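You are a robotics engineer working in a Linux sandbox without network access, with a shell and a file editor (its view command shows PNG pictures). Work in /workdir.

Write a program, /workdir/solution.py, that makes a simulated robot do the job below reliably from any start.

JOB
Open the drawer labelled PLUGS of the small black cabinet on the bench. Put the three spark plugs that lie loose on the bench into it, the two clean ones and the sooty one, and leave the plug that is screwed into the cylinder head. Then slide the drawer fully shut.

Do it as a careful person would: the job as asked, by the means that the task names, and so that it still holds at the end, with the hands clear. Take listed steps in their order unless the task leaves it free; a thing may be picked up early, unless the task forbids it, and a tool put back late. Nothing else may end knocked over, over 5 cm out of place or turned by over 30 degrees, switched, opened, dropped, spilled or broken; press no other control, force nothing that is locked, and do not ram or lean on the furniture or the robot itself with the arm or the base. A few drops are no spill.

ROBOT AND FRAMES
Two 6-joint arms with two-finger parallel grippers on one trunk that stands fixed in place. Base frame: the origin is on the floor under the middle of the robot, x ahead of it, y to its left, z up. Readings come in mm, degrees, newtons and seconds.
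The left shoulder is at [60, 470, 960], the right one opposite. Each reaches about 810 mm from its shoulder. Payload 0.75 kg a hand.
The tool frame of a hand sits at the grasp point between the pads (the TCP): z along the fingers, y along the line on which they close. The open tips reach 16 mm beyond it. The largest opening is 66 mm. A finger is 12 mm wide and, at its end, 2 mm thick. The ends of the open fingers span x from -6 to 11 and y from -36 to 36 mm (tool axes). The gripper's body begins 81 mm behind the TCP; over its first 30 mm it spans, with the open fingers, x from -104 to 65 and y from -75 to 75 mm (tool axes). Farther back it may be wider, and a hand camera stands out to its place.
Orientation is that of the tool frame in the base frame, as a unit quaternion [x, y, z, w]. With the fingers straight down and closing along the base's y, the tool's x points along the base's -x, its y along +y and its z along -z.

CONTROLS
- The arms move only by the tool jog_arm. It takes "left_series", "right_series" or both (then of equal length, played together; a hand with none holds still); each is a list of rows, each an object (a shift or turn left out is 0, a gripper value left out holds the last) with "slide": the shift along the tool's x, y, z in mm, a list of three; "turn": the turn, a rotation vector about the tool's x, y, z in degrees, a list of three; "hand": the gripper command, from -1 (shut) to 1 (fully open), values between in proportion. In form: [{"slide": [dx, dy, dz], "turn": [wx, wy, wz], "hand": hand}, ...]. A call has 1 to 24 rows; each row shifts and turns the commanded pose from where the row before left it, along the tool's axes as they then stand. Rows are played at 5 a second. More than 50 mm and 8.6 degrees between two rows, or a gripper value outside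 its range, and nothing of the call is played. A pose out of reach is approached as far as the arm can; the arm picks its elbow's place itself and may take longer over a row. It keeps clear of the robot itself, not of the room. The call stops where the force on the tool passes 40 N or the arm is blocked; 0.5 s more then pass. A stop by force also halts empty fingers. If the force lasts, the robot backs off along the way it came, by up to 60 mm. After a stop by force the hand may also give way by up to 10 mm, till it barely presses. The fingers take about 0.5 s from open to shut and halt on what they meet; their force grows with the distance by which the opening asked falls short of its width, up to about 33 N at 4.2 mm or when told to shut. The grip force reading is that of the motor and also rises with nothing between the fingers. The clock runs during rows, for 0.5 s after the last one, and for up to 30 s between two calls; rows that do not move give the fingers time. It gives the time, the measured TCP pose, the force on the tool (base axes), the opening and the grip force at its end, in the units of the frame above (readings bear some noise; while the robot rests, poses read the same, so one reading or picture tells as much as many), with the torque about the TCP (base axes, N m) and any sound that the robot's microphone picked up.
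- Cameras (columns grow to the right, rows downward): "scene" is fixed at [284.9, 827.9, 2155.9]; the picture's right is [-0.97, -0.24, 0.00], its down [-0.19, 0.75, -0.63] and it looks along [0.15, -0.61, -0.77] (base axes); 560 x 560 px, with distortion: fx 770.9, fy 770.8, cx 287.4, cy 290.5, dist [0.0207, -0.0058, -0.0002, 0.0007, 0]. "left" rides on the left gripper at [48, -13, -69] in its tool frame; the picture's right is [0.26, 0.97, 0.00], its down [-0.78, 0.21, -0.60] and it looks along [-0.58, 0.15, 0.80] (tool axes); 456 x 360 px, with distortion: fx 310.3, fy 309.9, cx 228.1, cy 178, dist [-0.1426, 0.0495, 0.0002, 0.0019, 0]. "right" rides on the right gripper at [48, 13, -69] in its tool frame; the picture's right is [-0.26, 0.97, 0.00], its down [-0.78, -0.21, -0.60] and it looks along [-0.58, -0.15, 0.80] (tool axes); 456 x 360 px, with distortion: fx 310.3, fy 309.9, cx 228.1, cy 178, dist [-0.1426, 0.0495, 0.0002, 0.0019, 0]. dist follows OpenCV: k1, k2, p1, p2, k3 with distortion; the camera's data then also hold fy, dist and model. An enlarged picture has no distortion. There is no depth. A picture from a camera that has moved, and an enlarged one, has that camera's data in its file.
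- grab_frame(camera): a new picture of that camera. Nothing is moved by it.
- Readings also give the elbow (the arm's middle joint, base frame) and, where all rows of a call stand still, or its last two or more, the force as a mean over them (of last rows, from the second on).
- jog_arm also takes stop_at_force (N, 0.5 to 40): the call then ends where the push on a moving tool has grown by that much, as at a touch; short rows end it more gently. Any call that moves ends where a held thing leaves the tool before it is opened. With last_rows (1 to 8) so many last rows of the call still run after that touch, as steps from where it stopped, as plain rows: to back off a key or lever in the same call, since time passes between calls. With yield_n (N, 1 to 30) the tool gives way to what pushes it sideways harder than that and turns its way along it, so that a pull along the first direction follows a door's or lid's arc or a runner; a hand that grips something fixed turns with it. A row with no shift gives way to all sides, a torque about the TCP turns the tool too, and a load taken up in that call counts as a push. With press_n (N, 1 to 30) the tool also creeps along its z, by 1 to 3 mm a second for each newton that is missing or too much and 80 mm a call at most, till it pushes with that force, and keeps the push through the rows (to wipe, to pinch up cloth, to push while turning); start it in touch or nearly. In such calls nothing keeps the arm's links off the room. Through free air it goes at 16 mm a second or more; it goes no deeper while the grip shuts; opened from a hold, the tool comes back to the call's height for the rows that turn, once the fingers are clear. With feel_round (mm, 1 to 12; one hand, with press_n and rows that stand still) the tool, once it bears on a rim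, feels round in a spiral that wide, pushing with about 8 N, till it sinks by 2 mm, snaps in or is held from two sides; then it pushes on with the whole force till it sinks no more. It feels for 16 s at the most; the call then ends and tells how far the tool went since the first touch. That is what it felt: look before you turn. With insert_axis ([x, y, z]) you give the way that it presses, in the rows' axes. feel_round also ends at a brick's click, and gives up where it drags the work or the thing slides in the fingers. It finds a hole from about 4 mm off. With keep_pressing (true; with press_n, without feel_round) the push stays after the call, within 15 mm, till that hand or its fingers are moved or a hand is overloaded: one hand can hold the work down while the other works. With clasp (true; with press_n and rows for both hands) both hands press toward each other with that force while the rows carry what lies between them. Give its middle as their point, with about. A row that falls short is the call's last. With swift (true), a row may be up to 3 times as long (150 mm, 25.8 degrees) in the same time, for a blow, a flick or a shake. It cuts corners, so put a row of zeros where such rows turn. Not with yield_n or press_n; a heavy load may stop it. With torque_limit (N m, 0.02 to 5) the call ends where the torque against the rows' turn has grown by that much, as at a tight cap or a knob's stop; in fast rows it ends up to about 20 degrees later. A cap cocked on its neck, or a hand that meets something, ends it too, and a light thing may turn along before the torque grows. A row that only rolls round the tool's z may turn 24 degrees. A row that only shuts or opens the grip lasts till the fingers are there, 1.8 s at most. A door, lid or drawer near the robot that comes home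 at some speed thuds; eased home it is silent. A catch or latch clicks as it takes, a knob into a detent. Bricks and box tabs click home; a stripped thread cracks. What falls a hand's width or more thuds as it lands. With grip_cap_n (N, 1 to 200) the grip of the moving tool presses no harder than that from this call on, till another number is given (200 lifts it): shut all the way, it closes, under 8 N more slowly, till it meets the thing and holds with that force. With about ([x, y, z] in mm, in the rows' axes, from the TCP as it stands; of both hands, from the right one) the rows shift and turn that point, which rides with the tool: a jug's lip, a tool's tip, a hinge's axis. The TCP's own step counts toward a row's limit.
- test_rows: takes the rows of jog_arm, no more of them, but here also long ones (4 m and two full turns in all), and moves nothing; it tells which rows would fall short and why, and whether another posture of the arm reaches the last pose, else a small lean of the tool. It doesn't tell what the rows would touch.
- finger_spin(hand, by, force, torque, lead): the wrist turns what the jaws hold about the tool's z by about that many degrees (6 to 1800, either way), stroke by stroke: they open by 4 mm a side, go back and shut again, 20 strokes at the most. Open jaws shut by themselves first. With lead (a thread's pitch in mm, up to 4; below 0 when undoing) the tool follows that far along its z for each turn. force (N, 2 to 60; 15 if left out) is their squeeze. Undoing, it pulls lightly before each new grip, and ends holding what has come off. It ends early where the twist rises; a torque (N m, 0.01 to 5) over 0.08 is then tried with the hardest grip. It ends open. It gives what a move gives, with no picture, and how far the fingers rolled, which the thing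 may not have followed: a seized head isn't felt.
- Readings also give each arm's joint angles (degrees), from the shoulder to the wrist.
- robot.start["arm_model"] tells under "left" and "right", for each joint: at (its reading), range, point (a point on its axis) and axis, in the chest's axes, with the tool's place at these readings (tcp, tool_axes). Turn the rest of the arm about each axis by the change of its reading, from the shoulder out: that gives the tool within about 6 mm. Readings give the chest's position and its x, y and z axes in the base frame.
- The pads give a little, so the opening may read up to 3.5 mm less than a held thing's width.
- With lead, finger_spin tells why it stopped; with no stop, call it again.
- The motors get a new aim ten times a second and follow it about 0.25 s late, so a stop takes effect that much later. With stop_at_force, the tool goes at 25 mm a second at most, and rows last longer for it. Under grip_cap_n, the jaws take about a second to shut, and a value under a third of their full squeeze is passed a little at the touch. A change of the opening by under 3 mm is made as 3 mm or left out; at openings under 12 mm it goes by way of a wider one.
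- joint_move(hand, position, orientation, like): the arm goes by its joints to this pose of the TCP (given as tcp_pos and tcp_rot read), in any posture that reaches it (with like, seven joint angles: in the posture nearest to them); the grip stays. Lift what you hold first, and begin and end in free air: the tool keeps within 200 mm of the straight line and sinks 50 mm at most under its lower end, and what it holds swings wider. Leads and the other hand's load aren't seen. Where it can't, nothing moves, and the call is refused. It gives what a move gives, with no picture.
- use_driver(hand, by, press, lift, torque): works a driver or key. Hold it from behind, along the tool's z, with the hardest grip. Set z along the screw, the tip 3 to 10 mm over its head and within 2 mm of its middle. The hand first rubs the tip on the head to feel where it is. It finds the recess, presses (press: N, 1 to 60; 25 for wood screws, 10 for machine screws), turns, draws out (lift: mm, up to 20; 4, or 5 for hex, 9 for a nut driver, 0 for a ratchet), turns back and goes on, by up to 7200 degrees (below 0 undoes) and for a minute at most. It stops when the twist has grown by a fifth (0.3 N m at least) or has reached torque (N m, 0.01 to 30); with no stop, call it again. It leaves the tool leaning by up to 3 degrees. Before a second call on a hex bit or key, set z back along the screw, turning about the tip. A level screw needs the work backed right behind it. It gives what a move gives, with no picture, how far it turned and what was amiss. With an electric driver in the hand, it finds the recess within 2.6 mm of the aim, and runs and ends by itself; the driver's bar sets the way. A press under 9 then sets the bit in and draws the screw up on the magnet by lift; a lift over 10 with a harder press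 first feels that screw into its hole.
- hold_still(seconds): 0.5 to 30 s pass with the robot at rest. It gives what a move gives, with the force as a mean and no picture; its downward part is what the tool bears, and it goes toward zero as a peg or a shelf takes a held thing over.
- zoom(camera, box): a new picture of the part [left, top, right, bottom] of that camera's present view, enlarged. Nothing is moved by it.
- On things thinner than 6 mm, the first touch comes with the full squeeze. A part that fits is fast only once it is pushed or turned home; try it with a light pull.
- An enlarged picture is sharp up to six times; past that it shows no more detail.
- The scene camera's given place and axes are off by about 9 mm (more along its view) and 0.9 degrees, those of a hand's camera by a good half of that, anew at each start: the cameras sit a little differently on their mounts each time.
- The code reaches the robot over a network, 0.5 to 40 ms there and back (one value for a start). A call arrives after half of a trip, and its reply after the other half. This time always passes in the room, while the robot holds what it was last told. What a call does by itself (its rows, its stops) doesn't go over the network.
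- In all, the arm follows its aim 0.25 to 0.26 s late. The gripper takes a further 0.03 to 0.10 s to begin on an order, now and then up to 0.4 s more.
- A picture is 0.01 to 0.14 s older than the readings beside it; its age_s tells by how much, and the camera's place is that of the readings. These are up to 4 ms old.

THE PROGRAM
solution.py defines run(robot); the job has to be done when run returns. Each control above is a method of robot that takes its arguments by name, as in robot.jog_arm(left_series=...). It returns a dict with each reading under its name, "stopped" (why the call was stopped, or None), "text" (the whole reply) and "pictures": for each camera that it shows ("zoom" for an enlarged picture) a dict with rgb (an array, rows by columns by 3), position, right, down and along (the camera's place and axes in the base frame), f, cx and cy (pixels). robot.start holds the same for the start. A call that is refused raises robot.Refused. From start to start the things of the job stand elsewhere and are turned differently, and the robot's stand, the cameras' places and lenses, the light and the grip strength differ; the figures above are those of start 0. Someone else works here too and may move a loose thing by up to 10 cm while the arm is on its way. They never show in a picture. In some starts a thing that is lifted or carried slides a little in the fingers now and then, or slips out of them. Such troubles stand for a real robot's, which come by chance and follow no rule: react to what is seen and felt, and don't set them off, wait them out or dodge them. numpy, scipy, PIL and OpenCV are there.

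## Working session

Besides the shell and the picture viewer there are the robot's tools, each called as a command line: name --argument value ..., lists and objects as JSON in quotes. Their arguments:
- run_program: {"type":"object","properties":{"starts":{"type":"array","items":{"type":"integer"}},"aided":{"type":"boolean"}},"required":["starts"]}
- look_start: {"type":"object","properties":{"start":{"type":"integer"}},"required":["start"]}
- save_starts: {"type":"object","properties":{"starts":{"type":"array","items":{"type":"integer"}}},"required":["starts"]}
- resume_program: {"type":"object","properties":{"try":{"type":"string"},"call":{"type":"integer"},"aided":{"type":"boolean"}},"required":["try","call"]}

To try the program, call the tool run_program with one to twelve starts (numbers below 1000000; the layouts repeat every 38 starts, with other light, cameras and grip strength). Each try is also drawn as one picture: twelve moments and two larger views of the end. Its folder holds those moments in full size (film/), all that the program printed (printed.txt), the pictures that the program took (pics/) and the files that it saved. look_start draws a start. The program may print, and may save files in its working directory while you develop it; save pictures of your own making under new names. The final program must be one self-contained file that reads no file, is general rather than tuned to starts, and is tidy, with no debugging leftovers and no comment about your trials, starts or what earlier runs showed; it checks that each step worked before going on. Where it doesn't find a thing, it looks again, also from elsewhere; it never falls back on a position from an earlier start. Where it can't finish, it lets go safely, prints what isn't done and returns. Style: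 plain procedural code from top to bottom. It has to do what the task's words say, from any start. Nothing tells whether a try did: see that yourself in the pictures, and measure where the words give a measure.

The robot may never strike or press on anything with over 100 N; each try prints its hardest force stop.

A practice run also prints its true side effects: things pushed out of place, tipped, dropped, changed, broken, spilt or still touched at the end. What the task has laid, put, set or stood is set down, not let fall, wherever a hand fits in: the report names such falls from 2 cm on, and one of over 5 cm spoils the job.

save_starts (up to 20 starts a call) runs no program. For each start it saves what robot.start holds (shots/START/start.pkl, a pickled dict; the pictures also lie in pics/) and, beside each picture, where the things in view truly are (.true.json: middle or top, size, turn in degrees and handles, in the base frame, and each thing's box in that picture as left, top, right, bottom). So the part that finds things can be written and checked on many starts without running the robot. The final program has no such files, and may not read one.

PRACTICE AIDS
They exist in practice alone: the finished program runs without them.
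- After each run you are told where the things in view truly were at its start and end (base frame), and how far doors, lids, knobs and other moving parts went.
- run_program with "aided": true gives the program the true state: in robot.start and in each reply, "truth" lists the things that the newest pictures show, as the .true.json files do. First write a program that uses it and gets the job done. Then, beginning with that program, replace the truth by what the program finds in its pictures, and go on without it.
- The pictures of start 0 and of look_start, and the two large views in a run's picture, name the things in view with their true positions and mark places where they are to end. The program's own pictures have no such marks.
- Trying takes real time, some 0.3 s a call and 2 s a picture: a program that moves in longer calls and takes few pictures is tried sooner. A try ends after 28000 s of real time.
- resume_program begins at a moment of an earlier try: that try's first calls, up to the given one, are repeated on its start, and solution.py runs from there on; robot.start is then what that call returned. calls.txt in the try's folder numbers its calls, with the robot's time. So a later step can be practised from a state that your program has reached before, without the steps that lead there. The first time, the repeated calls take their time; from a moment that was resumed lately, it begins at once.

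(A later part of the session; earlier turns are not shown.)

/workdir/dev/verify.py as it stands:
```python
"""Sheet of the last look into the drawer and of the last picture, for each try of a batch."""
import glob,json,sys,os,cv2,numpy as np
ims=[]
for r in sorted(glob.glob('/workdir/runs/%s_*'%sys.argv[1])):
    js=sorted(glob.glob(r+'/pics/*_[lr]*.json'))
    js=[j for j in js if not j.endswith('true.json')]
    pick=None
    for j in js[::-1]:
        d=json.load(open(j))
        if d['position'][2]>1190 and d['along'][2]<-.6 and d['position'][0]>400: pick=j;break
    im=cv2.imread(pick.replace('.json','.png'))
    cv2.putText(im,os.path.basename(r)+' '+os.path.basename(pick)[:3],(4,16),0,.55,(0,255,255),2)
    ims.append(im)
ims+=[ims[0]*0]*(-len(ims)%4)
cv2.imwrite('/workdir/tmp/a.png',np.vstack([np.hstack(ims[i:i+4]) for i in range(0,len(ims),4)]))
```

```bash
cd /workdir/dev; python verify.py 032; python -c "
import cv2
im=cv2.imread('/workdir/tmp/a.png'); cv2.imwrite('/workdir/tmp/a.png',cv2.resize(im,None,fx=.7,fy=.7,interpolation=cv2.INTER_AREA))"; md5sum ../solution.py main.py ../runs/032_start123/solution.py
```

```text
930e1c72cdc70a654e989bb109b9123c  ../solution.py
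930e1c72cdc70a654e989bb109b9123c  main.py
930e1c72cdc70a654e989bb109b9123c  ../runs/032_start123/solution.py
```

View /workdir/tmp/a.png

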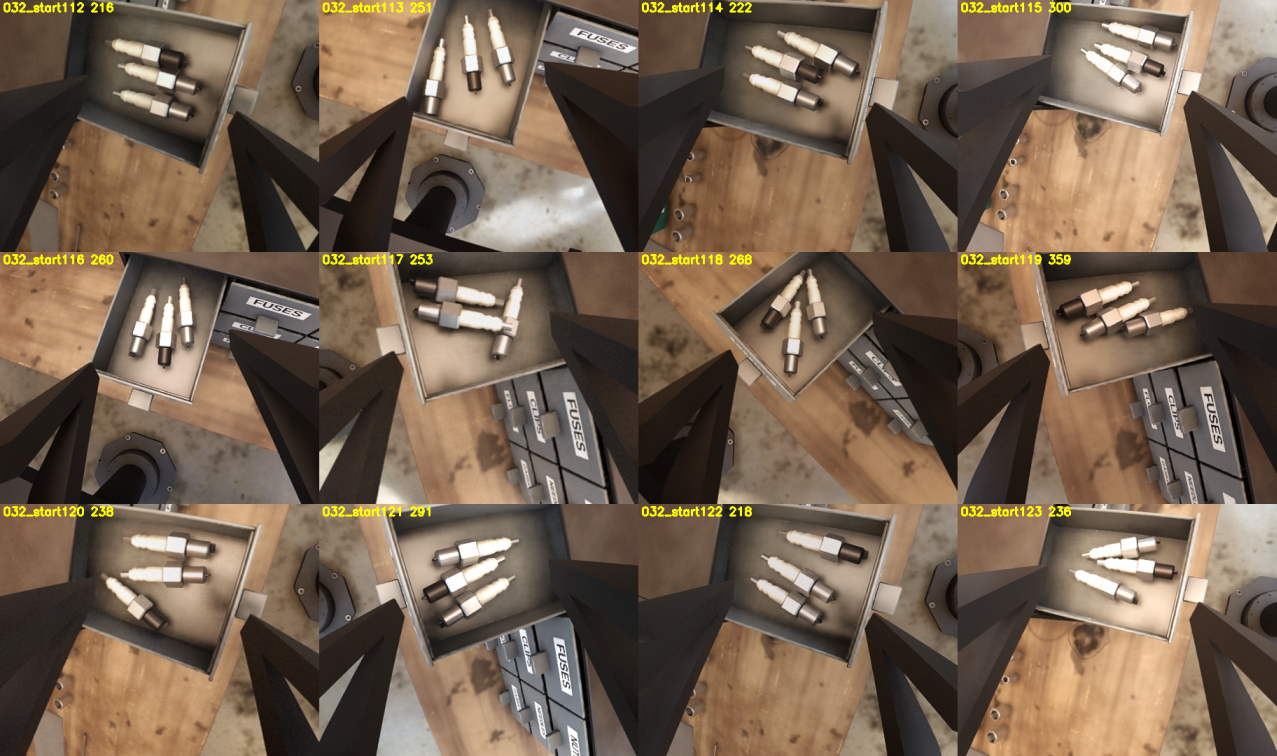

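run_program --starts '[125,126,128,129,132,136,137,138,141,143,147,149]'

```text
start 125: the program ran to its end; ended at 542 s after 202 calls; force stops 0; side effects: none; picture: runs/033_start125/film.png
truly, at the start (base frame, mm): plugs drawer middle [645.0, 116.0, 1073.0], slid to 0.0 (shut 0.0, open 121.0); spark plug middle [534.0, -201.0, 930.0], turned 62.0 degrees; sooty spark plug middle [671.0, 364.0, 930.0], turned 81.0 degrees; spark plug middle [596.0, 372.0, 930.0], turned 129.0 degrees
truly, at the end (base frame, mm): plugs drawer middle [652.0, 114.0, 1073.0], slid to -0.0 (shut 0.0, open 121.0); spark plug middle [679.0, 138.0, 1072.0], turned -21.0 degrees
truly, parts that move: plugs drawer slides from 0 (shut) to 121 (open) mm: 0 at the start, 0 to 119.5 on the way, -0 at the end; nuts drawer slides from 0 (shut) to 121 (open) mm: -0 at the start, -0 to -0 on the way, 0 at the end; needles drawer slides from 0 (shut) to 121 (open) mm: 0 at the start, 0 to 0 on the way, 0 at the end; fuses drawer slides from 0 (shut) to 121 (open) mm: 0 at the start, 0 to 0 on the way, 0 at the end; clips drawer slides from 0 (shut) to 121 (open) mm: 0 at the start, 0 to 0 on the way, 0 at the end; floats drawer slides from 0 (shut) to 121 (open) mm: 0 at the start, 0 to 0 on the way, 0 at the end; springs drawer slides from 0 (shut) to 121 (open) mm: 0 at the start, 0 to 0 on the way, 0 at the end; gaskets drawer slides from 0 (shut) to 121 (open) mm: 0 at the start, 0 to 0 on the way, 0 at the end

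start 126: the program ran to its end; ended at 431 s after 177 calls; force stops 0; side effects: none; picture: runs/033_start126/film.png
truly, at the start (base frame, mm): plugs drawer middle [645.0, -34.0, 1073.0], slid to 0.0 (shut 0.0, open 121.0); spark plug middle [453.0, -323.0, 930.0], turned -77.0 degrees; sooty spark plug middle [459.0, 65.0, 930.0], turned -102.0 degrees; spark plug middle [503.0, 214.0, 930.0], turned 48.0 degrees; nuts drawer middle [645.0, -246.0, 1073.0], slid to 0.0 (shut 0.0, open 121.0); needles drawer middle [645.0, -245.0, 1009.0], slid to 0.0 (shut 0.0, open 121.0); additive bottle cap middle [740.0, -480.0, 1129.0], turned -90.0 degrees
truly, at the end (base frame, mm): plugs drawer middle [650.0, -33.0, 1073.0], slid to 0.0 (shut 0.0, open 121.0); spark plug middle [643.0, -15.0, 1072.0], turned 0.0 degrees; nuts drawer middle [647.0, -245.0, 1073.0], slid to 0.0 (shut 0.0, open 121.0); additive bottle cap middle [740.0, -480.0, 1129.0], turned -90.0 degrees; needles drawer middle [647.0, -245.0, 1009.0], slid to 0.0 (shut 0.0, open 121.0)
truly, parts that move: plugs drawer slides from 0 (shut) to 121 (open) mm: 0 at the start, 0 to 119.6 on the way, 0 at the end; nuts drawer slides from 0 (shut) to 121 (open) mm: 0 at the start, 0 to 0 on the way, 0 at the end; needles drawer slides from 0 (shut) to 121 (open) mm: 0 at the start, 0 to 0 on the way, 0 at the end; fuses drawer slides from 0 (shut) to 121 (open) mm: 0 at the start, 0 to 0 on the way, 0 at the end; clips drawer slides from 0 (shut) to 121 (open) mm: 0 at the start, 0 to 0 on the way, 0 at the end; springs drawer slides from 0 (shut) to 121 (open) mm: 0 at the start, 0 to 0 on the way, 0 at the end; floats drawer slides from 0 (shut) to 121 (open) mm: 0 at the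 start, 0 to 0 on the way, 0 at the end; gaskets drawer slides from 0 (shut) to 121 (open) mm: 0 at the start, 0 to 0 on the way, 0 at the end
A step failed: the right arm stopped in row 7 (right hand): the held thing left the tool; the commanded pose is now the measured one

start 128: the program ran to its end; ended at 745 s after 288 calls; force stops 0; side effects: none; picture: runs/033_start128/film.png
truly, at the start (base frame, mm): plugs drawer middle [695.0, -84.0, 1073.0], slid to 0.0 (shut 0.0, open 121.0); spark plug middle [515.0, -333.0, 930.0], turned -61.0 degrees; sooty spark plug middle [658.0, 305.0, 930.0], turned 142.0 degrees; spark plug middle [632.0, 192.0, 930.0], turned 112.0 degrees; nuts drawer middle [695.0, -296.0, 1073.0], slid to 0.0 (shut 0.0, open 121.0)
truly, at the end (base frame, mm): plugs drawer middle [700.0, -83.0, 1073.0], slid to 0.0 (shut 0.0, open 121.0); sooty spark plug middle [716.0, -46.0, 1072.0], turned 5.0 degrees; nuts drawer middle [697.0, -295.0, 1073.0], slid to 0.0 (shut 0.0, open 121.0)
truly, parts that move: plugs drawer slides from 0 (shut) to 121 (open) mm: 0 at the start, 0 to 118.6 on the way, 0 at the end; nuts drawer slides from 0 (shut) to 121 (open) mm: 0 at the start, 0 to 0 on the way, 0 at the end; fuses drawer slides from 0 (shut) to 121 (open) mm: 0 at the start, 0 to 0 on the way, 0 at the end; springs drawer slides from 0 (shut) to 121 (open) mm: 0 at the start, 0 to 0 on the way, 0 at the end; needles drawer slides from 0 (shut) to 121 (open) mm: 0 at the start, 0 to 0 on the way, 0 at the end; jets drawer slides from 0 (shut) to 121 (open) mm: 0 at the start, 0 to 0 on the way, 0 at the end; gaskets drawer slides from 0 (shut) to 121 (open) mm: 0 at the start, 0 to 0 on the way, 0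 at the end; clips drawer slides from 0 (shut) to 121 (open) mm: 0 at the start, 0 to 0 on the way, 0 at the end
A step failed: the right arm stopped in row 8 (right hand): the held thing left the tool; the commanded pose is now the measured one
A step failed: a plug is not where it was

start 129: the program ran to its end; ended at 755 s after 276 calls; force stops 0; side effects: none; picture: runs/033_start129/film.png
truly, at the start (base frame, mm): plugs drawer middle [645.0, -84.0, 1073.0], slid to 0.0 (shut 0.0, open 121.0); spark plug middle [548.0, -479.0, 930.0], turned -56.0 degrees; sooty spark plug middle [493.0, 190.0, 930.0], turned 47.0 degrees; spark plug middle [637.0, 182.0, 930.0], turned 8.0 degrees; nuts drawer middle [645.0, -296.0, 1073.0], slid to -0.0 (shut 0.0, open 121.0); needles drawer middle [645.0, -295.0, 1009.0], slid to 0.0 (shut 0.0, open 121.0); gaskets drawer middle [645.0, -295.0, 945.0], slid to 0.0 (shut 0.0, open 121.0); additive bottle cap middle [740.0, -530.0, 1129.0], turned -90.0 degrees; screwdriver middle [690.0, 426.0, 931.0], turned -90.0 degrees
truly, at the end (base frame, mm): plugs drawer middle [651.0, -82.0, 1073.0], slid to 0.0 (shut 0.0, open 121.0); spark plug middle [649.0, -85.0, 1072.0], turned 29.0 degrees; nuts drawer middle [647.0, -294.0, 1073.0], slid to 0.0 (shut 0.0, open 121.0); needles drawer middle [647.0, -294.0, 1009.0], slid to 0.0 (shut 0.0, open 121.0); additive bottle cap middle [740.0, -530.0, 1129.0], turned -90.0 degrees; gaskets drawer middle [647.0, -294.0, 945.0], slid to 0.0 (shut 0.0, open 121.0)
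truly, parts that move: plugs drawer slides from 0 (shut) to 121 (open) mm: 0 at the start, 0 to 119.9 on the way, 0 at the end; nuts drawer slides from 0 (shut) to 121 (open) mm: -0 at the start, -0 to -0 on the way, 0 at the end; needles drawer slides from 0 (shut) to 121 (open) mm: 0 at the start, 0 to 0 on the way, 0 at the end; gaskets drawer slides from 0 (shut) to 121 (open) mm: 0 at the start, 0 to 0 on the way, 0 at the end; fuses drawer slides from 0 (shut) to 121 (open) mm: 0 at the start, 0 to 0 on the way, 0 at the end; clips drawer slides from 0 (shut) to 121 (open) mm: 0 at the start, 0 to 0 on the way, 0 at the end; springs drawer slides from 0 (shut) to 121 (open) mm: 0 at the start, 0 to 0 on the way, 0 at the end; floats drawer slides from 0 (shut) to 121 (open) mm: 0 at the start, 0 to 0 on the way, 0 at the end
A step failed: the right arm stopped in row 8 (right hand): the held thing left the tool; the commanded pose is now the measured one
A step failed: the left arm stopped in row 7 (left hand): the held thing left the tool; the commanded pose is now the measured one

start 132: the program ran to its end; ended at 598 s after 247 calls; force stops 0; side effects: none; picture: runs/033_start132/film.png
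truly, at the start (base frame, mm): plugs drawer middle [645.0, -34.0, 1073.0], slid to 0.0 (shut 0.0, open 121.0); spark plug middle [518.0, -184.0, 930.0], turned -72.0 degrees; sooty spark plug middle [499.0, 155.0, 930.0], turned -10.0 degrees; spark plug middle [588.0, 100.0, 930.0], turned -125.0 degrees; nuts drawer middle [645.0, -246.0, 1073.0], slid to 0.0 (shut 0.0, open 121.0); additive bottle cap middle [740.0, -480.0, 1129.0], turned -90.0 degrees
truly, at the end (base frame, mm): plugs drawer middle [644.0, -32.0, 1073.0], slid to 0.3 (shut 0.0, open 121.0); nuts drawer middle [642.0, -244.0, 1073.0], slid to 0.0 (shut 0.0, open 121.0); additive bottle cap middle [740.0, -480.0, 1129.0], turned -90.0 degrees
truly, parts that move: plugs drawer slides from 0 (shut) to 121 (open) mm: 0 at the start, 0 to 113.7 on the way, 0.3 at the end; nuts drawer slides from 0 (shut) to 121 (open) mm: 0 at the start, 0 to 0 on the way, 0 at the end; fuses drawer slides from 0 (shut) to 121 (open) mm: 0 at the start, 0 to 0 on the way, 0 at the end; springs drawer slides from 0 (shut) to 121 (open) mm: 0 at the start, 0 to 0 on the way, 0 at the end; jets drawer slides from 0 (shut) to 121 (open) mm: 0 at the start, 0 to 0 on the way, 0 at the end; clips drawer slides from 0 (shut) to 121 (open) mm: 0 at the start, 0 to 0 on the way, 0 at the end; needles drawer slides from 0 (shut) to 121 (open) mm: 0 at the start, 0 to 0 on the way, 0 at the end; floats drawer slides from 0 (shut) to 121 (open) mm: 0 at the start, 0 to 0 on the way, 0 at the end
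A step failed: the fingers missed the plug

start 136: the program ran to its end; ended at 493 s after 198 calls; force stops 0; side effects: none; picture: runs/033_start136/film.png
truly, at the start (base frame, mm): plugs drawer middle [645.0, 116.0, 1073.0], slid to 0.0 (shut 0.0, open 121.0); spark plug middle [456.0, -57.0, 930.0], turned -90.0 degrees; sooty spark plug middle [503.0, 364.0, 930.0], turned 107.0 degrees; spark plug middle [540.0, 240.0, 930.0], turned -134.0 degrees
truly, at the end (base frame, mm): plugs drawer middle [651.0, 114.0, 1073.0], slid to -0.0 (shut 0.0, open 121.0)
truly, parts that move: plugs drawer slides from 0 (shut) to 121 (open) mm: 0 at the start, 0 to 119.9 on the way, -0 at the end; nuts drawer slides from 0 (shut) to 121 (open) mm: 0 at the start, 0 to 0 on the way, 0 at the end; fuses drawer slides from 0 (shut) to 121 (open) mm: 0 at the start, 0 to 0 on the way, 0 at the end; needles drawer slides from 0 (shut) to 121 (open) mm: 0 at the start, 0 to 0 on the way, 0 at the end; gaskets drawer slides from 0 (shut) to 121 (open) mm: 0 at the start, 0 to 0 on the way, 0 at the end; clips drawer slides from 0 (shut) to 121 (open) mm: 0 at the start, 0 to 0 on the way, 0 at the end; floats drawer slides from 0 (shut) to 121 (open) mm: 0 at the start, 0 to 0 on the way, 0 at the end; springs drawer slides from 0 (shut) to 121 (open) mm: 0 at the start, 0 to 0 on the way, 0 at the end

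start 137: the program ran to its end; ended at 680 s after 262 calls; force stops 0; side effects: none; picture: runs/033_start137/film.png
truly, at the start (base frame, mm): plugs drawer middle [645.0, -84.0, 1073.0], slid to 0.0 (shut 0.0, open 121.0); spark plug middle [512.0, -344.0, 930.0], turned -128.0 degrees; sooty spark plug middle [500.0, 167.0, 930.0], turned 76.0 degrees; spark plug middle [651.0, 141.0, 930.0], turned 24.0 degrees; nuts drawer middle [645.0, -296.0, 1073.0], slid to 0.0 (shut 0.0, open 121.0); needles drawer middle [645.0, -295.0, 1009.0], slid to 0.0 (shut 0.0, open 121.0); nut middle [687.0, -315.0, 1067.0], turned -86.0 degrees; gaskets drawer middle [645.0, -295.0, 945.0], slid to 0.0 (shut 0.0, open 121.0); additive bottle cap middle [740.0, -530.0, 1129.0], turned -90.0 degrees; screwdriver middle [690.0, 426.0, 931.0], turned -90.0 degrees
truly, at the end (base frame, mm): plugs drawer middle [649.0, -82.0, 1073.0], slid to 0.0 (shut 0.0, open 121.0); spark plug middle [647.0, -86.0, 1072.0], turned 32.0 degrees; nuts drawer middle [647.0, -294.0, 1073.0], slid to 0.0 (shut 0.0, open 121.0); needles drawer middle [647.0, -294.0, 1009.0], slid to 0.0 (shut 0.0, open 121.0); nut middle [689.0, -314.0, 1067.0], turned -87.0 degrees; gaskets drawer middle [647.0, -294.0, 945.0], slid to 0.0 (shut 0.0, open 121.0); additive bottle cap middle [740.0, -530.0, 1129.0], turned -90.0 degrees
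truly, parts that move: plugs drawer slides from 0 (shut) to 121 (open) mm: 0 at the start, 0 to 118.8 on the way, 0 at the end; nuts drawer slides from 0 (shut) to 121 (open) mm: 0 at the start, 0 to 0 on the way, 0 at the end; needles drawer slides from 0 (shut) to 121 (open) mm: 0 at the start, 0 to 0 on the way, 0 at the end; gaskets drawer slides from 0 (shut) to 121 (open) mm: 0 at the start, 0 to 0 on the way, 0 at the end; fuses drawer slides from 0 (shut) to 121 (open) mm: 0 at the start, 0 to 0 on the way, 0 at the end; clips drawer slides from 0 (shut) to 121 (open) mm: 0 at the start, 0 to 0 on the way, 0 at the end; springs drawer slides from 0 (shut) to 121 (open) mm: 0 at the start, 0 to 0 on the way, 0 at the end; floats drawer slides from 0 (shut) to 121 (open) mm: 0 at the start, 0 to 0 on the way, 0 at the end
A step failed: the fingers missed the plug

start 138: the program ran to its end; ended at 566 s after 210 calls; force stops 0; side effects: none; picture: runs/033_start138/film.png
truly, at the start (base frame, mm): plugs drawer middle [645.0, -134.0, 1073.0], slid to 0.0 (shut 0.0, open 121.0); spark plug middle [506.0, -314.0, 930.0], turned 72.0 degrees; sooty spark plug middle [522.0, 161.0, 930.0], turned -162.0 degrees; spark plug middle [568.0, -27.0, 930.0], turned -151.0 degrees; nuts drawer middle [645.0, -346.0, 1073.0], slid to 0.0 (shut 0.0, open 121.0); needles drawer middle [645.0, -345.0, 1009.0], slid to 0.0 (shut 0.0, open 121.0); nut middle [687.0, -365.0, 1067.0], turned -86.0 degrees; nut middle [687.0, -330.0, 1067.0], turned -91.0 degrees; fuses drawer middle [645.0, -240.0, 1073.0], slid to 0.0 (shut 0.0, open 121.0); gaskets drawer middle [645.0, -345.0, 945.0], slid to 0.0 (shut 0.0, open 121.0); nut middle [716.0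, -361.0, 1067.0], turned -91.0 degrees; clips drawer middle [645.0, -239.0, 1009.0], slid to 0.0 (shut 0.0, open 121.0); nut middle [716.0, -330.0, 1067.0], turned -90.0 degrees
truly, at the end (base frame, mm): plugs drawer middle [645.0, -133.0, 1073.0], slid to -0.0 (shut 0.0, open 121.0); sooty spark plug middle [650.0, -137.0, 1072.0], turned 0.0 degrees; nuts drawer middle [644.0, -345.0, 1073.0], slid to 0.0 (shut 0.0, open 121.0); needles drawer middle [644.0, -345.0, 1009.0], slid to 0.0 (shut 0.0, open 121.0); nut middle [686.0, -364.0, 1067.0], turned -87.0 degrees; nut middle [686.0, -330.0, 1067.0], turned -91.0 degrees; fuses drawer middle [645.0, -239.0, 1073.0], slid to 0.0 (shut 0.0, open 121.0); gaskets drawer middle [644.0, -345.0, 945.0], slid to 0.0 (shut 0.0, open 121.0); nut middle [716.0, -361.0, 1067.0], turned -91.0 degrees; clips drawer middle [645.0, -239.0, 1009.0], slid to 0.0 (shut 0.0, open 121.0); nut middle [716.0, -330.0, 1067.0], turned -90.0 degrees
truly, parts that move: plugs drawer slides from 0 (shut) to 121 (open) mm: 0 at the start, 0 to 113.7 on the way, -0 at the end; nuts drawer slides from 0 (shut) to 121 (open) mm: 0 at the start, 0 to 0 on the way, 0 at the end; needles drawer slides from 0 (shut) to 121 (open) mm: 0 at the start, 0 to 0 on the way, 0 at the end; fuses drawer slides from 0 (shut) to 121 (open) mm: 0 at the start, 0 to 0 on the way, 0 at the end; gaskets drawer slides from 0 (shut) to 121 (open) mm: 0 at the start, 0 to 0 on the way, 0 at the end; clips drawer slides from 0 (shut) to 121 (open) mm: 0 at the start, 0 to 0 on the way, 0 at the end; springs drawer slides from 0 (shut) to 121 (open) mm: 0 at the start, 0 to 0 on the way, 0 at the end; jets drawer slides from 0 (shut) to 121 (open) mm: 0 at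 the start, 0 to 0 on the way, 0 at the end

start 141: the program ran to its end; ended at 596 s after 243 calls; force stops 0; side effects: none; picture: runs/033_start141/film.png
truly, at the start (base frame, mm): plugs drawer middle [645.0, -84.0, 1073.0], slid to 0.0 (shut 0.0, open 121.0); spark plug middle [539.0, -420.0, 930.0], turned -134.0 degrees; sooty spark plug middle [594.0, 276.0, 930.0], turned 125.0 degrees; spark plug middle [454.0, 79.0, 930.0], turned -99.0 degrees; nuts drawer middle [645.0, -296.0, 1073.0], slid to 0.0 (shut 0.0, open 121.0); needles drawer middle [645.0, -295.0, 1009.0], slid to 0.0 (shut 0.0, open 121.0); gaskets drawer middle [645.0, -295.0, 945.0], slid to 0.0 (shut 0.0, open 121.0); additive bottle cap middle [740.0, -530.0, 1129.0], turned -90.0 degrees; screwdriver middle [690.0, 426.0, 931.0], turned -90.0 degrees
truly, at the end (base frame, mm): plugs drawer middle [650.0, -83.0, 1073.0], slid to 0.0 (shut 0.0, open 121.0); sooty spark plug middle [660.0, -54.0, 1072.0], turned 16.0 degrees; nuts drawer middle [646.0, -295.0, 1073.0], slid to 0.0 (shut 0.0, open 121.0); needles drawer middle [646.0, -295.0, 1009.0], slid to 0.0 (shut 0.0, open 121.0); gaskets drawer middle [646.0, -295.0, 945.0], slid to 0.0 (shut 0.0, open 121.0); additive bottle cap middle [740.0, -530.0, 1129.0], turned -90.0 degrees
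truly, parts that move: plugs drawer slides from 0 (shut) to 121 (open) mm: 0 at the start, 0 to 119.1 on the way, 0 at the end; nuts drawer slides from 0 (shut) to 121 (open) mm: 0 at the start, 0 to 0 on the way, 0 at the end; needles drawer slides from 0 (shut) to 121 (open) mm: 0 at the start, 0 to 0 on the way, 0 at the end; gaskets drawer slides from 0 (shut) to 121 (open) mm: 0 at the start, 0 to 0 on the way, 0 at the end; fuses drawer slides from 0 (shut) to 121 (open) mm: 0 at the start, 0 to 0 on the way, 0 at the end; clips drawer slides from 0 (shut) to 121 (open) mm: 0 at the start, 0 to 0 on the way, 0 at the end; springs drawer slides from 0 (shut) to 121 (open) mm: 0 at the start, 0 to 0 on the way, 0 at the end; floats drawer slides from 0 (shut) to 121 (open) mm: 0 at the start, 0 to 0 on the way, 0 at the end

start 143: the program ran to its end; ended at 446 s after 182 calls; force stops 0; side effects: none; picture: runs/033_start143/film.png
truly, at the start (base frame, mm): plugs drawer middle [645.0, -34.0, 1073.0], slid to 0.0 (shut 0.0, open 121.0); spark plug middle [464.0, -326.0, 930.0], turned -11.0 degrees; sooty spark plug middle [568.0, 90.0, 930.0], turned -58.0 degrees; spark plug middle [479.0, 86.0, 930.0], turned -107.0 degrees; nuts drawer middle [645.0, -246.0, 1073.0], slid to 0.0 (shut 0.0, open 121.0); needles drawer middle [645.0, -245.0, 1009.0], slid to 0.0 (shut 0.0, open 121.0); additive bottle cap middle [740.0, -480.0, 1129.0], turned -90.0 degrees
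truly, at the end (base frame, mm): plugs drawer middle [652.0, -32.0, 1073.0], slid to 0.0 (shut 0.0, open 121.0); spark plug middle [649.0, -6.0, 1072.0], turned 0.0 degrees; spark plug middle [627.0, -69.0, 1072.0], turned -9.0 degrees; nuts drawer middle [648.0, -244.0, 1073.0], slid to 0.0 (shut 0.0, open 121.0); needles drawer middle [648.0, -244.0, 1009.0], slid to 0.0 (shut 0.0, open 121.0); additive bottle cap middle [740.0, -480.0, 1129.0], turned -90.0 degrees
truly, parts that move: plugs drawer slides from 0 (shut) to 121 (open) mm: 0 at the start, 0 to 120.9 on the way, 0 at the end; nuts drawer slides from 0 (shut) to 121 (open) mm: 0 at the start, 0 to 0 on the way, 0 at the end; needles drawer slides from 0 (shut) to 121 (open) mm: 0 at the start, 0 to 0 on the way, 0 at the end; fuses drawer slides from 0 (shut) to 121 (open) mm: 0 at the start, 0 to 0 on the way, 0 at the end; clips drawer slides from 0 (shut) to 121 (open) mm: -0 at the start, -0 to -0 on the way, 0 at the end; springs drawer slides from 0 (shut) to 121 (open) mm: 0 at the start, 0 to 0 on the way, 0 at the end; floats drawer slides from 0 (shut) to 121 (open) mm: 0 at the start, 0 to 0 on the way, 0 at the end; gaskets drawer slides from 0 (shut) to 121 (open) mm: 0 at the start, 0 to 0 on the way, 0 at the end
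A step failed: a plug is not where it was

start 147: the program ran to its end; ended at 719 s after 302 calls; force stops 0; side effects: none; picture: runs/033_start147/film.png
truly, at the start (base frame, mm): plugs drawer middle [645.0, 116.0, 1073.0], slid to 0.0 (shut 0.0, open 121.0); spark plug middle [634.0, -228.0, 930.0], turned -32.0 degrees; sooty spark plug middle [658.0, 279.0, 930.0], turned -80.0 degrees; spark plug middle [500.0, 288.0, 930.0], turned 117.0 degrees
truly, at the end (base frame, mm): plugs drawer middle [654.0, 116.0, 1073.0], slid to 0.0 (shut 0.0, open 121.0)
truly, parts that move: plugs drawer slides from 0 (shut) to 121 (open) mm: 0 at the start, 0 to 120.9 on the way, 0 at the end; nuts drawer slides from 0 (shut) to 121 (open) mm: -0 at the start, -0 to -0 on the way, 0 at the end; needles drawer slides from 0 (shut) to 121 (open) mm: 0 at the start, 0 to 0 on the way, 0 at the end; fuses drawer slides from 0 (shut) to 121 (open) mm: 0 at the start, 0 to 0 on the way, 0 at the end; gaskets drawer slides from 0 (shut) to 121 (open) mm: 0 at the start, 0 to 0 on the way, 0 at the end; clips drawer slides from 0 (shut) to 121 (open) mm: 0 at the start, 0 to 0 on the way, 0 at the end; floats drawer slides from 0 (shut) to 121 (open) mm: 0 at the start, 0 to 0 on the way, 0 at the end; springs drawer slides from 0 (shut) to 121 (open) mm: 0 at the start, 0 to 0 on the way, 0 at the end
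A step failed: a plug is not where it was

start 149: the program ran to its end; ended at 742 s after 282 calls; force stops 0; side effects: none; picture: runs/033_start149/film.png
truly, at the start (base frame, mm): plugs drawer middle [695.0, -134.0, 1073.0], slid to 0.0 (shut 0.0, open 121.0); spark plug middle [562.0, -332.0, 930.0], turned -140.0 degrees; sooty spark plug middle [660.0, 122.0, 930.0], turned -30.0 degrees; spark plug middle [552.0, 13.0, 930.0], turned -68.0 degrees; nuts drawer middle [695.0, -346.0, 1073.0], slid to -0.0 (shut 0.0, open 121.0); needles drawer middle [695.0, -345.0, 1009.0], slid to 0.0 (shut 0.0, open 121.0)
truly, at the end (base frame, mm): plugs drawer middle [702.0, -130.0, 1073.0], slid to 0.0 (shut 0.0, open 121.0); sooty spark plug middle [688.0, -121.0, 1072.0], turned 0.0 degrees; nuts drawer middle [697.0, -342.0, 1073.0], slid to 0.0 (shut 0.0, open 121.0); needles drawer middle [697.0, -342.0, 1009.0], slid to 0.0 (shut 0.0, open 121.0)
truly, parts that move: plugs drawer slides from 0 (shut) to 121 (open) mm: 0 at the start, 0 to 120.9 on the way, 0 at the end; nuts drawer slides from 0 (shut) to 121 (open) mm: -0 at the start, -0 to -0 on the way, 0 at the end; needles drawer slides from 0 (shut) to 121 (open) mm: 0 at the start, 0 to 0 on the way, 0 at the end; fuses drawer slides from 0 (shut) to 121 (open) mm: 0 at the start, 0 to 0 on the way, 0 at the end; springs drawer slides from 0 (shut) to 121 (open) mm: 0 at the start, 0 to 0 on the way, 0 at the end; clips drawer slides from 0 (shut) to 121 (open) mm: 0 at the start, 0 to 0 on the way, 0 at the end; jets drawer slides from 0 (shut) to 121 (open) mm: 0 at the start, 0 to 0 on the way, 0 at the end; floats drawer slides from 0 (shut) to 121 (open) mm: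 0 at the start, 0 to 0 on the way, 0 at the end
A step failed: the right arm stopped in row 8 (right hand): the held thing left the tool; the commanded pose is now the measured one
A step failed: the right arm stopped in row 14 (right hand): the held thing left the tool; the commanded pose is now the measured one
```

```bash
cd /workdir/dev; python verify.py 033; md5sum /workdir/solution.py main.py; wc -l /workdir/solution.py
```

```text
930e1c72cdc70a654e989bb109b9123c  /workdir/solution.py
930e1c72cdc70a654e989bb109b9123c  main.py
1521 /workdir/solution.py
```

View /workdir/tmp/a.png

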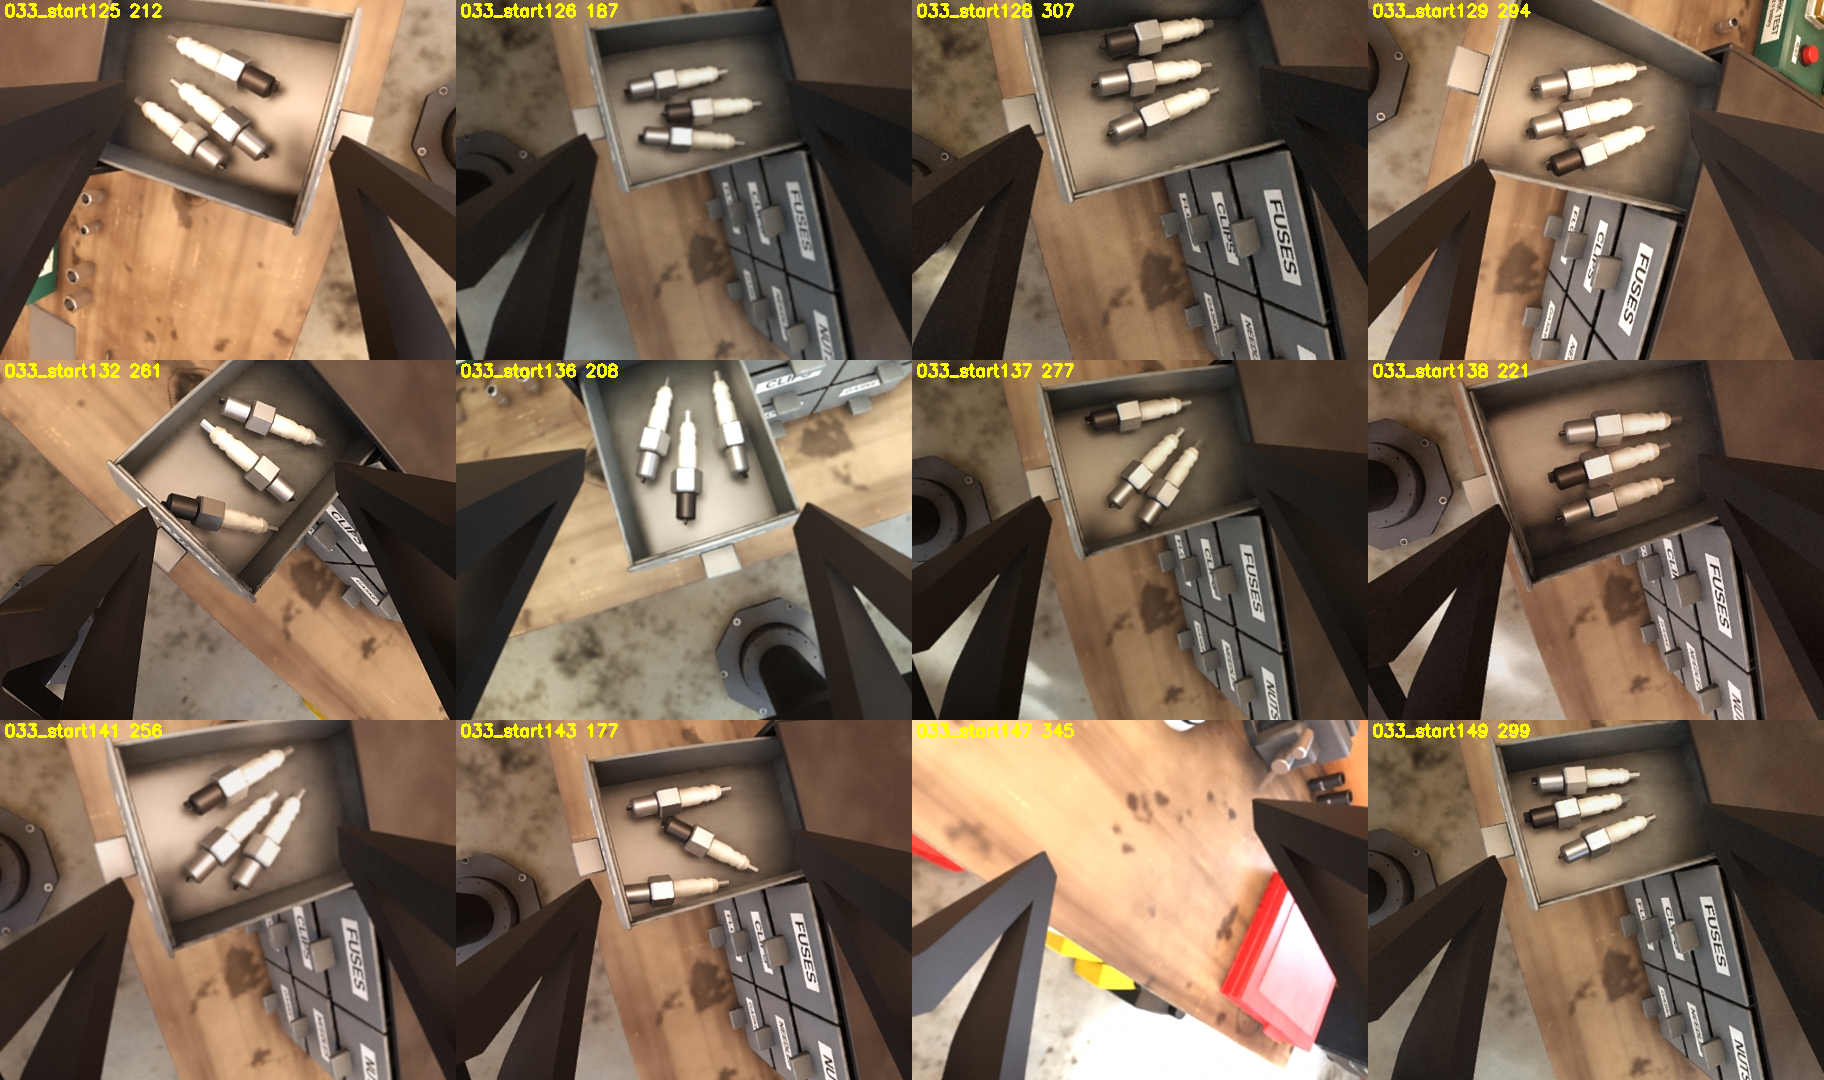

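```bash
cd /workdir; cat dev/verify.py; ls; grep -n "open(\|np.load\|pickle\|imread\|imwrite\|truth" solution.py
```

```text
"""Sheet of the last look into the drawer and of the last picture, for each try of a batch."""
import glob,json,sys,os,cv2,numpy as np
ims=[]
for r in sorted(glob.glob('/workdir/runs/%s_*'%sys.argv[1])):
    js=sorted(glob.glob(r+'/pics/*_[lr]*.json'))
    js=[j for j in js if not j.endswith('true.json')]
    pick=None
    for j in js[::-1]:
        d=json.load(open(j))
        if d['position'][2]>1190 and d['along'][2]<-.6 and d['position'][0]>400: pick=j;break
    im=cv2.imread(pick.replace('.json','.png'))
    cv2.putText(im,os.path.basename(r)+' '+os.path.basename(pick)[:3],(4,16),0,.55,(0,255,255),2)
    ims.append(im)
ims+=[ims[0]*0]*(-len(ims)%4)
cv2.imwrite('/workdir/tmp/a.png',np.vstack([np.hstack(ims[i:i+4]) for i in range(0,len(ims),4)]))
dev
pics
runs
shots
solution.py
start0
tmp
230:def is_open(job):
1031:    out = job.out if is_open(job) else DRAWER_TRAVEL
1217:        if is_open(job) if opened else job.out < 1:
1399:        opened, shut = (plan_move(job, plug, out, goals) for out in (job.out if is_open(job) else DRAWER_TRAVEL, 0))
1400:        if is_open(job) and opened.cost < np.inf:
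1411:    if (opened and not is_open(job)) or (not opened and job.out > 5):
1478:    if job.counted < PLUG_COUNT and is_open(job):
```

```bash
cd /workdir/runs/033_start147; ls; cat printed.txt; tail -60 calls.txt | cut -c1-160; ls pics | tail -60
```

```text
calls.txt
film
film.png
pics
printed.txt
solution.py
A step failed: a plug is not where it was
243 587.9 s grab_frame
244 594.8 s jog_arm
245 597.3 s jog_arm
246 597.3 s grab_frame
247 603.5 s jog_arm
248 607.2 s jog_arm
249 607.2 s grab_frame
250 609.2 s hold_still
251 615.0 s jog_arm
252 618.3 s jog_arm
253 618.3 s grab_frame
254 621.1 s jog_arm
255 621.1 s grab_frame
256 627.0 s jog_arm
257 628.7 s jog_arm
258 628.7 s grab_frame
259 634.5 s jog_arm
260 636.8 s jog_arm
261 636.8 s grab_frame
262 640.4 s jog_arm
263 640.4 s grab_frame
264 643.2 s jog_arm
265 643.2 s grab_frame
266 646.0 s jog_arm
267 646.0 s grab_frame
268 647.6 s jog_arm
269 650.8 s jog_arm
270 654.7 s jog_arm
271 654.7 s grab_frame
272 657.9 s jog_arm
273 657.9 s grab_frame
274 661.1 s jog_arm
275 661.1 s grab_frame
276 664.6 s jog_arm
277 664.6 s grab_frame
278 668.9 s jog_arm
279 672.8 s jog_arm
280 672.8 s grab_frame
281 675.3 s jog_arm
282 675.3 s grab_frame
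283 678.2 s jog_arm
284 678.2 s grab_frame
285 683.4 s jog_arm
286 687.5 s jog_arm
287 687.5 s grab_frame
288 692.3 s jog_arm
289 694.8 s jog_arm
290 694.8 s grab_frame
291 697.7 s jog_arm
292 697.7 s grab_frame
293 700.1 s jog_arm
294 700.1 s grab_frame
295 703.9 s jog_arm
296 708.4 s jog_arm
297 708.4 s grab_frame
298 712.3 s jog_arm
299 712.3 s grab_frame
300 714.6 s jog_arm
301 714.6 s grab_frame
302 719.5 s jog_arm
244_left.json
244_left.png
246_left.json
246_left.png
249_left.json
249_left.png
252_left.json
252_left.png
255_left.json
255_left.png
257_left.json
257_left.png
283_left.json
283_left.png
286_left.json
286_left.png
290_left.json
290_left.png
294_left.json
294_left.png
296_left.json
296_left.png
299_left.json
299_left.png
303_left.json
303_left.png
305_left.json
305_left.png
307_left.json
307_left.png
309_left.json
309_left.png
313_right.json
313_right.png
315_right.json
315_right.png
317_right.json
317_right.png
319_right.json
319_right.png
323_left.json
323_left.png
325_left.json
325_left.png
327_left.json
327_left.png
330_right.json
330_right.png
333_left.json
333_left.png
335_left.json
335_left.png
337_left.json
337_left.png
341_right.json
341_right.png
343_right.json
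343_right.png
345_right.json
345_right.png
```

```bash
cd /workdir/runs/033_start147; python -c "
import glob,cv2,numpy as np,os
fs=sorted(glob.glob('pics/*_[lr]*.png'))[-30:]
ims=[]
for f in fs:
    im=cv2.resize(cv2.imread(f),(304,240)); cv2.putText(im,os.path.basename(f),(4,16),0,.55,(0,255,255),2); ims.append(im)
cv2.imwrite('/workdir/tmp/b.png',np.vstack([np.hstack(ims[i:i+6]) for i in range(0,30,6)]))
"; sed -n 1385,1521p /workdir/solution.py
```

```text
    settle(job, arm, path[0], 3)
    forget(job, plug)
    follow(job, arm, path[1:2], step=10)
    settle(job, arm, path[1])
    follow(job, arm, path[2:], step=6)


def next_plug(job):
    """The plug to move next, its move, and whether the drawer has to be open for that; None if there is none.

    Plugs that have to be passed on or raked come before the drawer opens; after that the hardest comes first."""
    plans = []
    for plug in job.plugs:
        goals = destinations(job, plug)
        opened, shut = (plan_move(job, plug, out, goals) for out in (job.out if is_open(job) else DRAWER_TRAVEL, 0))
        if is_open(job) and opened.cost < np.inf:
            plans.append((-opened.cost, plug, opened, True))
        elif opened.goal.final and opened.cost < np.inf and opened.cost <= shut.cost:
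            plans.append((1000 + opened.cost, plug, opened, True))
        elif shut.cost < np.inf or job.rakes < MOST_RAKES:
            plans.append((min(shut.cost, 500), plug, shut, False))
    return min(plans, key=lambda plan: plan[0])[1:] if plans else None


def move_a_plug(job, plug, planned, opened):
    """Take one plug a stage further: into the drawer, or to where that can be done from."""
    if (opened and not is_open(job)) or (not opened and job.out > 5):
        slide_drawer(job, opened)
        return
    plug = look_closely(job, planned.arm, plug)
    move = plan_move(job, plug, job.out, destinations(job, plug))
    if move.cost > planned.cost + 15:
        return
    if move.cost == np.inf:
        rake(job, plug)
        return
    carry = plan_carry(job, move)
    pick_up(job, plug, move)
    move.arm.held = carry.held
    follow(job, move.arm, carry.lift, step=15, rest=0)
    put_down(job, move.arm, move.goal, carry.across, carry.way_out)
    if move.goal.final:
        count_inside(job)


def free_hand(job, arm):
    """Lay back a plug that the hand still holds, let go of all else, and get into free air."""
    note(job, job.robot.hold_still(seconds=1))
    if arm.held is not None and arm.width < EMPTY_WIDTH:
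        job.missed, arm.held = tool_pose(arm, arm.q)[0], None
    if arm.held is None and arm.asked == 0:
        set_fingers(job, arm, RELEASE_WIDTH)
    back_off(job, arm)
    if arm.held is not None:
        way_out = way_up(job, arm, arm.origin.q)
        put_down(job, arm, arm.origin, free_way(job, arm, way_out[-1]), way_out)


def attempt(job, step, *details, tries=1):
    """Do a step; if it fails, free the hands and try again. Returns whether it worked."""
    for _ in range(tries):
        try:
            step(job, *details)
            return True
        except Trouble as trouble:
            print('A step failed:', trouble)
        for arm in job.arms.values():
            for _ in range(0 if arm.parked else 4):
                try:
                    free_hand(job, arm)
                    break
                except Trouble as trouble:
                    print('Freeing a hand failed:', trouble)
    return False


def stow_plugs(job):
    """Move plugs until all are seen in the drawer, or two sweeps over the bench show no more of them."""
    job.spots, job.cabinet_home = relay_spots(job), job.cabinet[:2]
    job.missed = from_cabinet(job.cabinet, [-70, 0, BENCH_Z])
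    for _ in range(60):
        wanted = max(PLUG_COUNT - job.put, int(job.counted < PLUG_COUNT))
        if any(arm.held is not None for arm in job.arms.values()):
            raise Trouble('a plug cannot be laid down')
        if len(job.plugs) < wanted and job.sweeps < (1 if job.plugs else 2):
            attempt(job, search_bench, wanted)
            job.sweeps += len(job.plugs) < wanted
            continue
        plan = next_plug(job)
        if plan is None:
            break
        if not attempt(job, move_a_plug, *plan):
            job.sweeps = 0
    if job.counted < PLUG_COUNT and is_open(job):
        attempt(job, count_inside)


# ---------------------------------------------------------------- the job

def make_arm(start, name):
    model, picture = start['arm_model'][name], start['pictures'][name]
    axes = Rotation.from_matrix(np.transpose(model['tool_axes'])).as_matrix()
    return SimpleNamespace(name=name, shoulder=np.add(start['chest position'], model['point'][1]),
                           lens=axes.T @ (picture['position'] - np.array(start[name + '_tcp_pos'])),
                           lens_axes=axes.T @ picture_axes(picture), error=np.zeros(15), way=np.zeros(6),
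                           trim=np.zeros(6), strain=.15, asked=OPENING, held=None, origin=None, parked=True)


def make_job(robot):
    """All that is known. Until the cabinet is found, the arms keep out of the space over the bench."""
    job = SimpleNamespace(robot=robot, arms={name: make_arm(robot.start, name) for name in HANDS},
                          sights=[], lettering={}, cell=(0, 0), out=0., plugs=[], inside=[], failed_places=[],
                          put=0, counted=0, sweeps=0, rakes=0, dice=np.random.default_rng(0))
    note(job, robot.start)
    for arm in job.arms.values():
        arm.home, arm.aim = arm.q.copy(), arm.q.copy()
    job.cabinet = np.array([2000., 0, job.arms['left'].shoulder[2] + 130, 0])
    job.keep_out = ([-1560, -2000, -1000], [0, 2000, 100])
    return job


def run(robot):
    job = make_job(robot)
    if (attempt(job, find_cabinet, tries=2)
            and all(attempt(job, survey_cabinet, arm, tries=2) for arm in job.arms.values())
            and attempt(job, choose_drawer)):
        attempt(job, stow_plugs)
        if job.out > 1:
            attempt(job, slide_drawer, False, tries=2)
    for arm in job.arms.values():
        if not arm.parked:
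            attempt(job, park, arm, tries=2)
    stowed = max(job.put, job.counted)
    if stowed < PLUG_COUNT:
        print(f'Not done: only {stowed} of {PLUG_COUNT} plugs are in the drawer.')
    if job.out > 1:
        print(f'Not done: the drawer is {job.out:.0f} mm out.')
```

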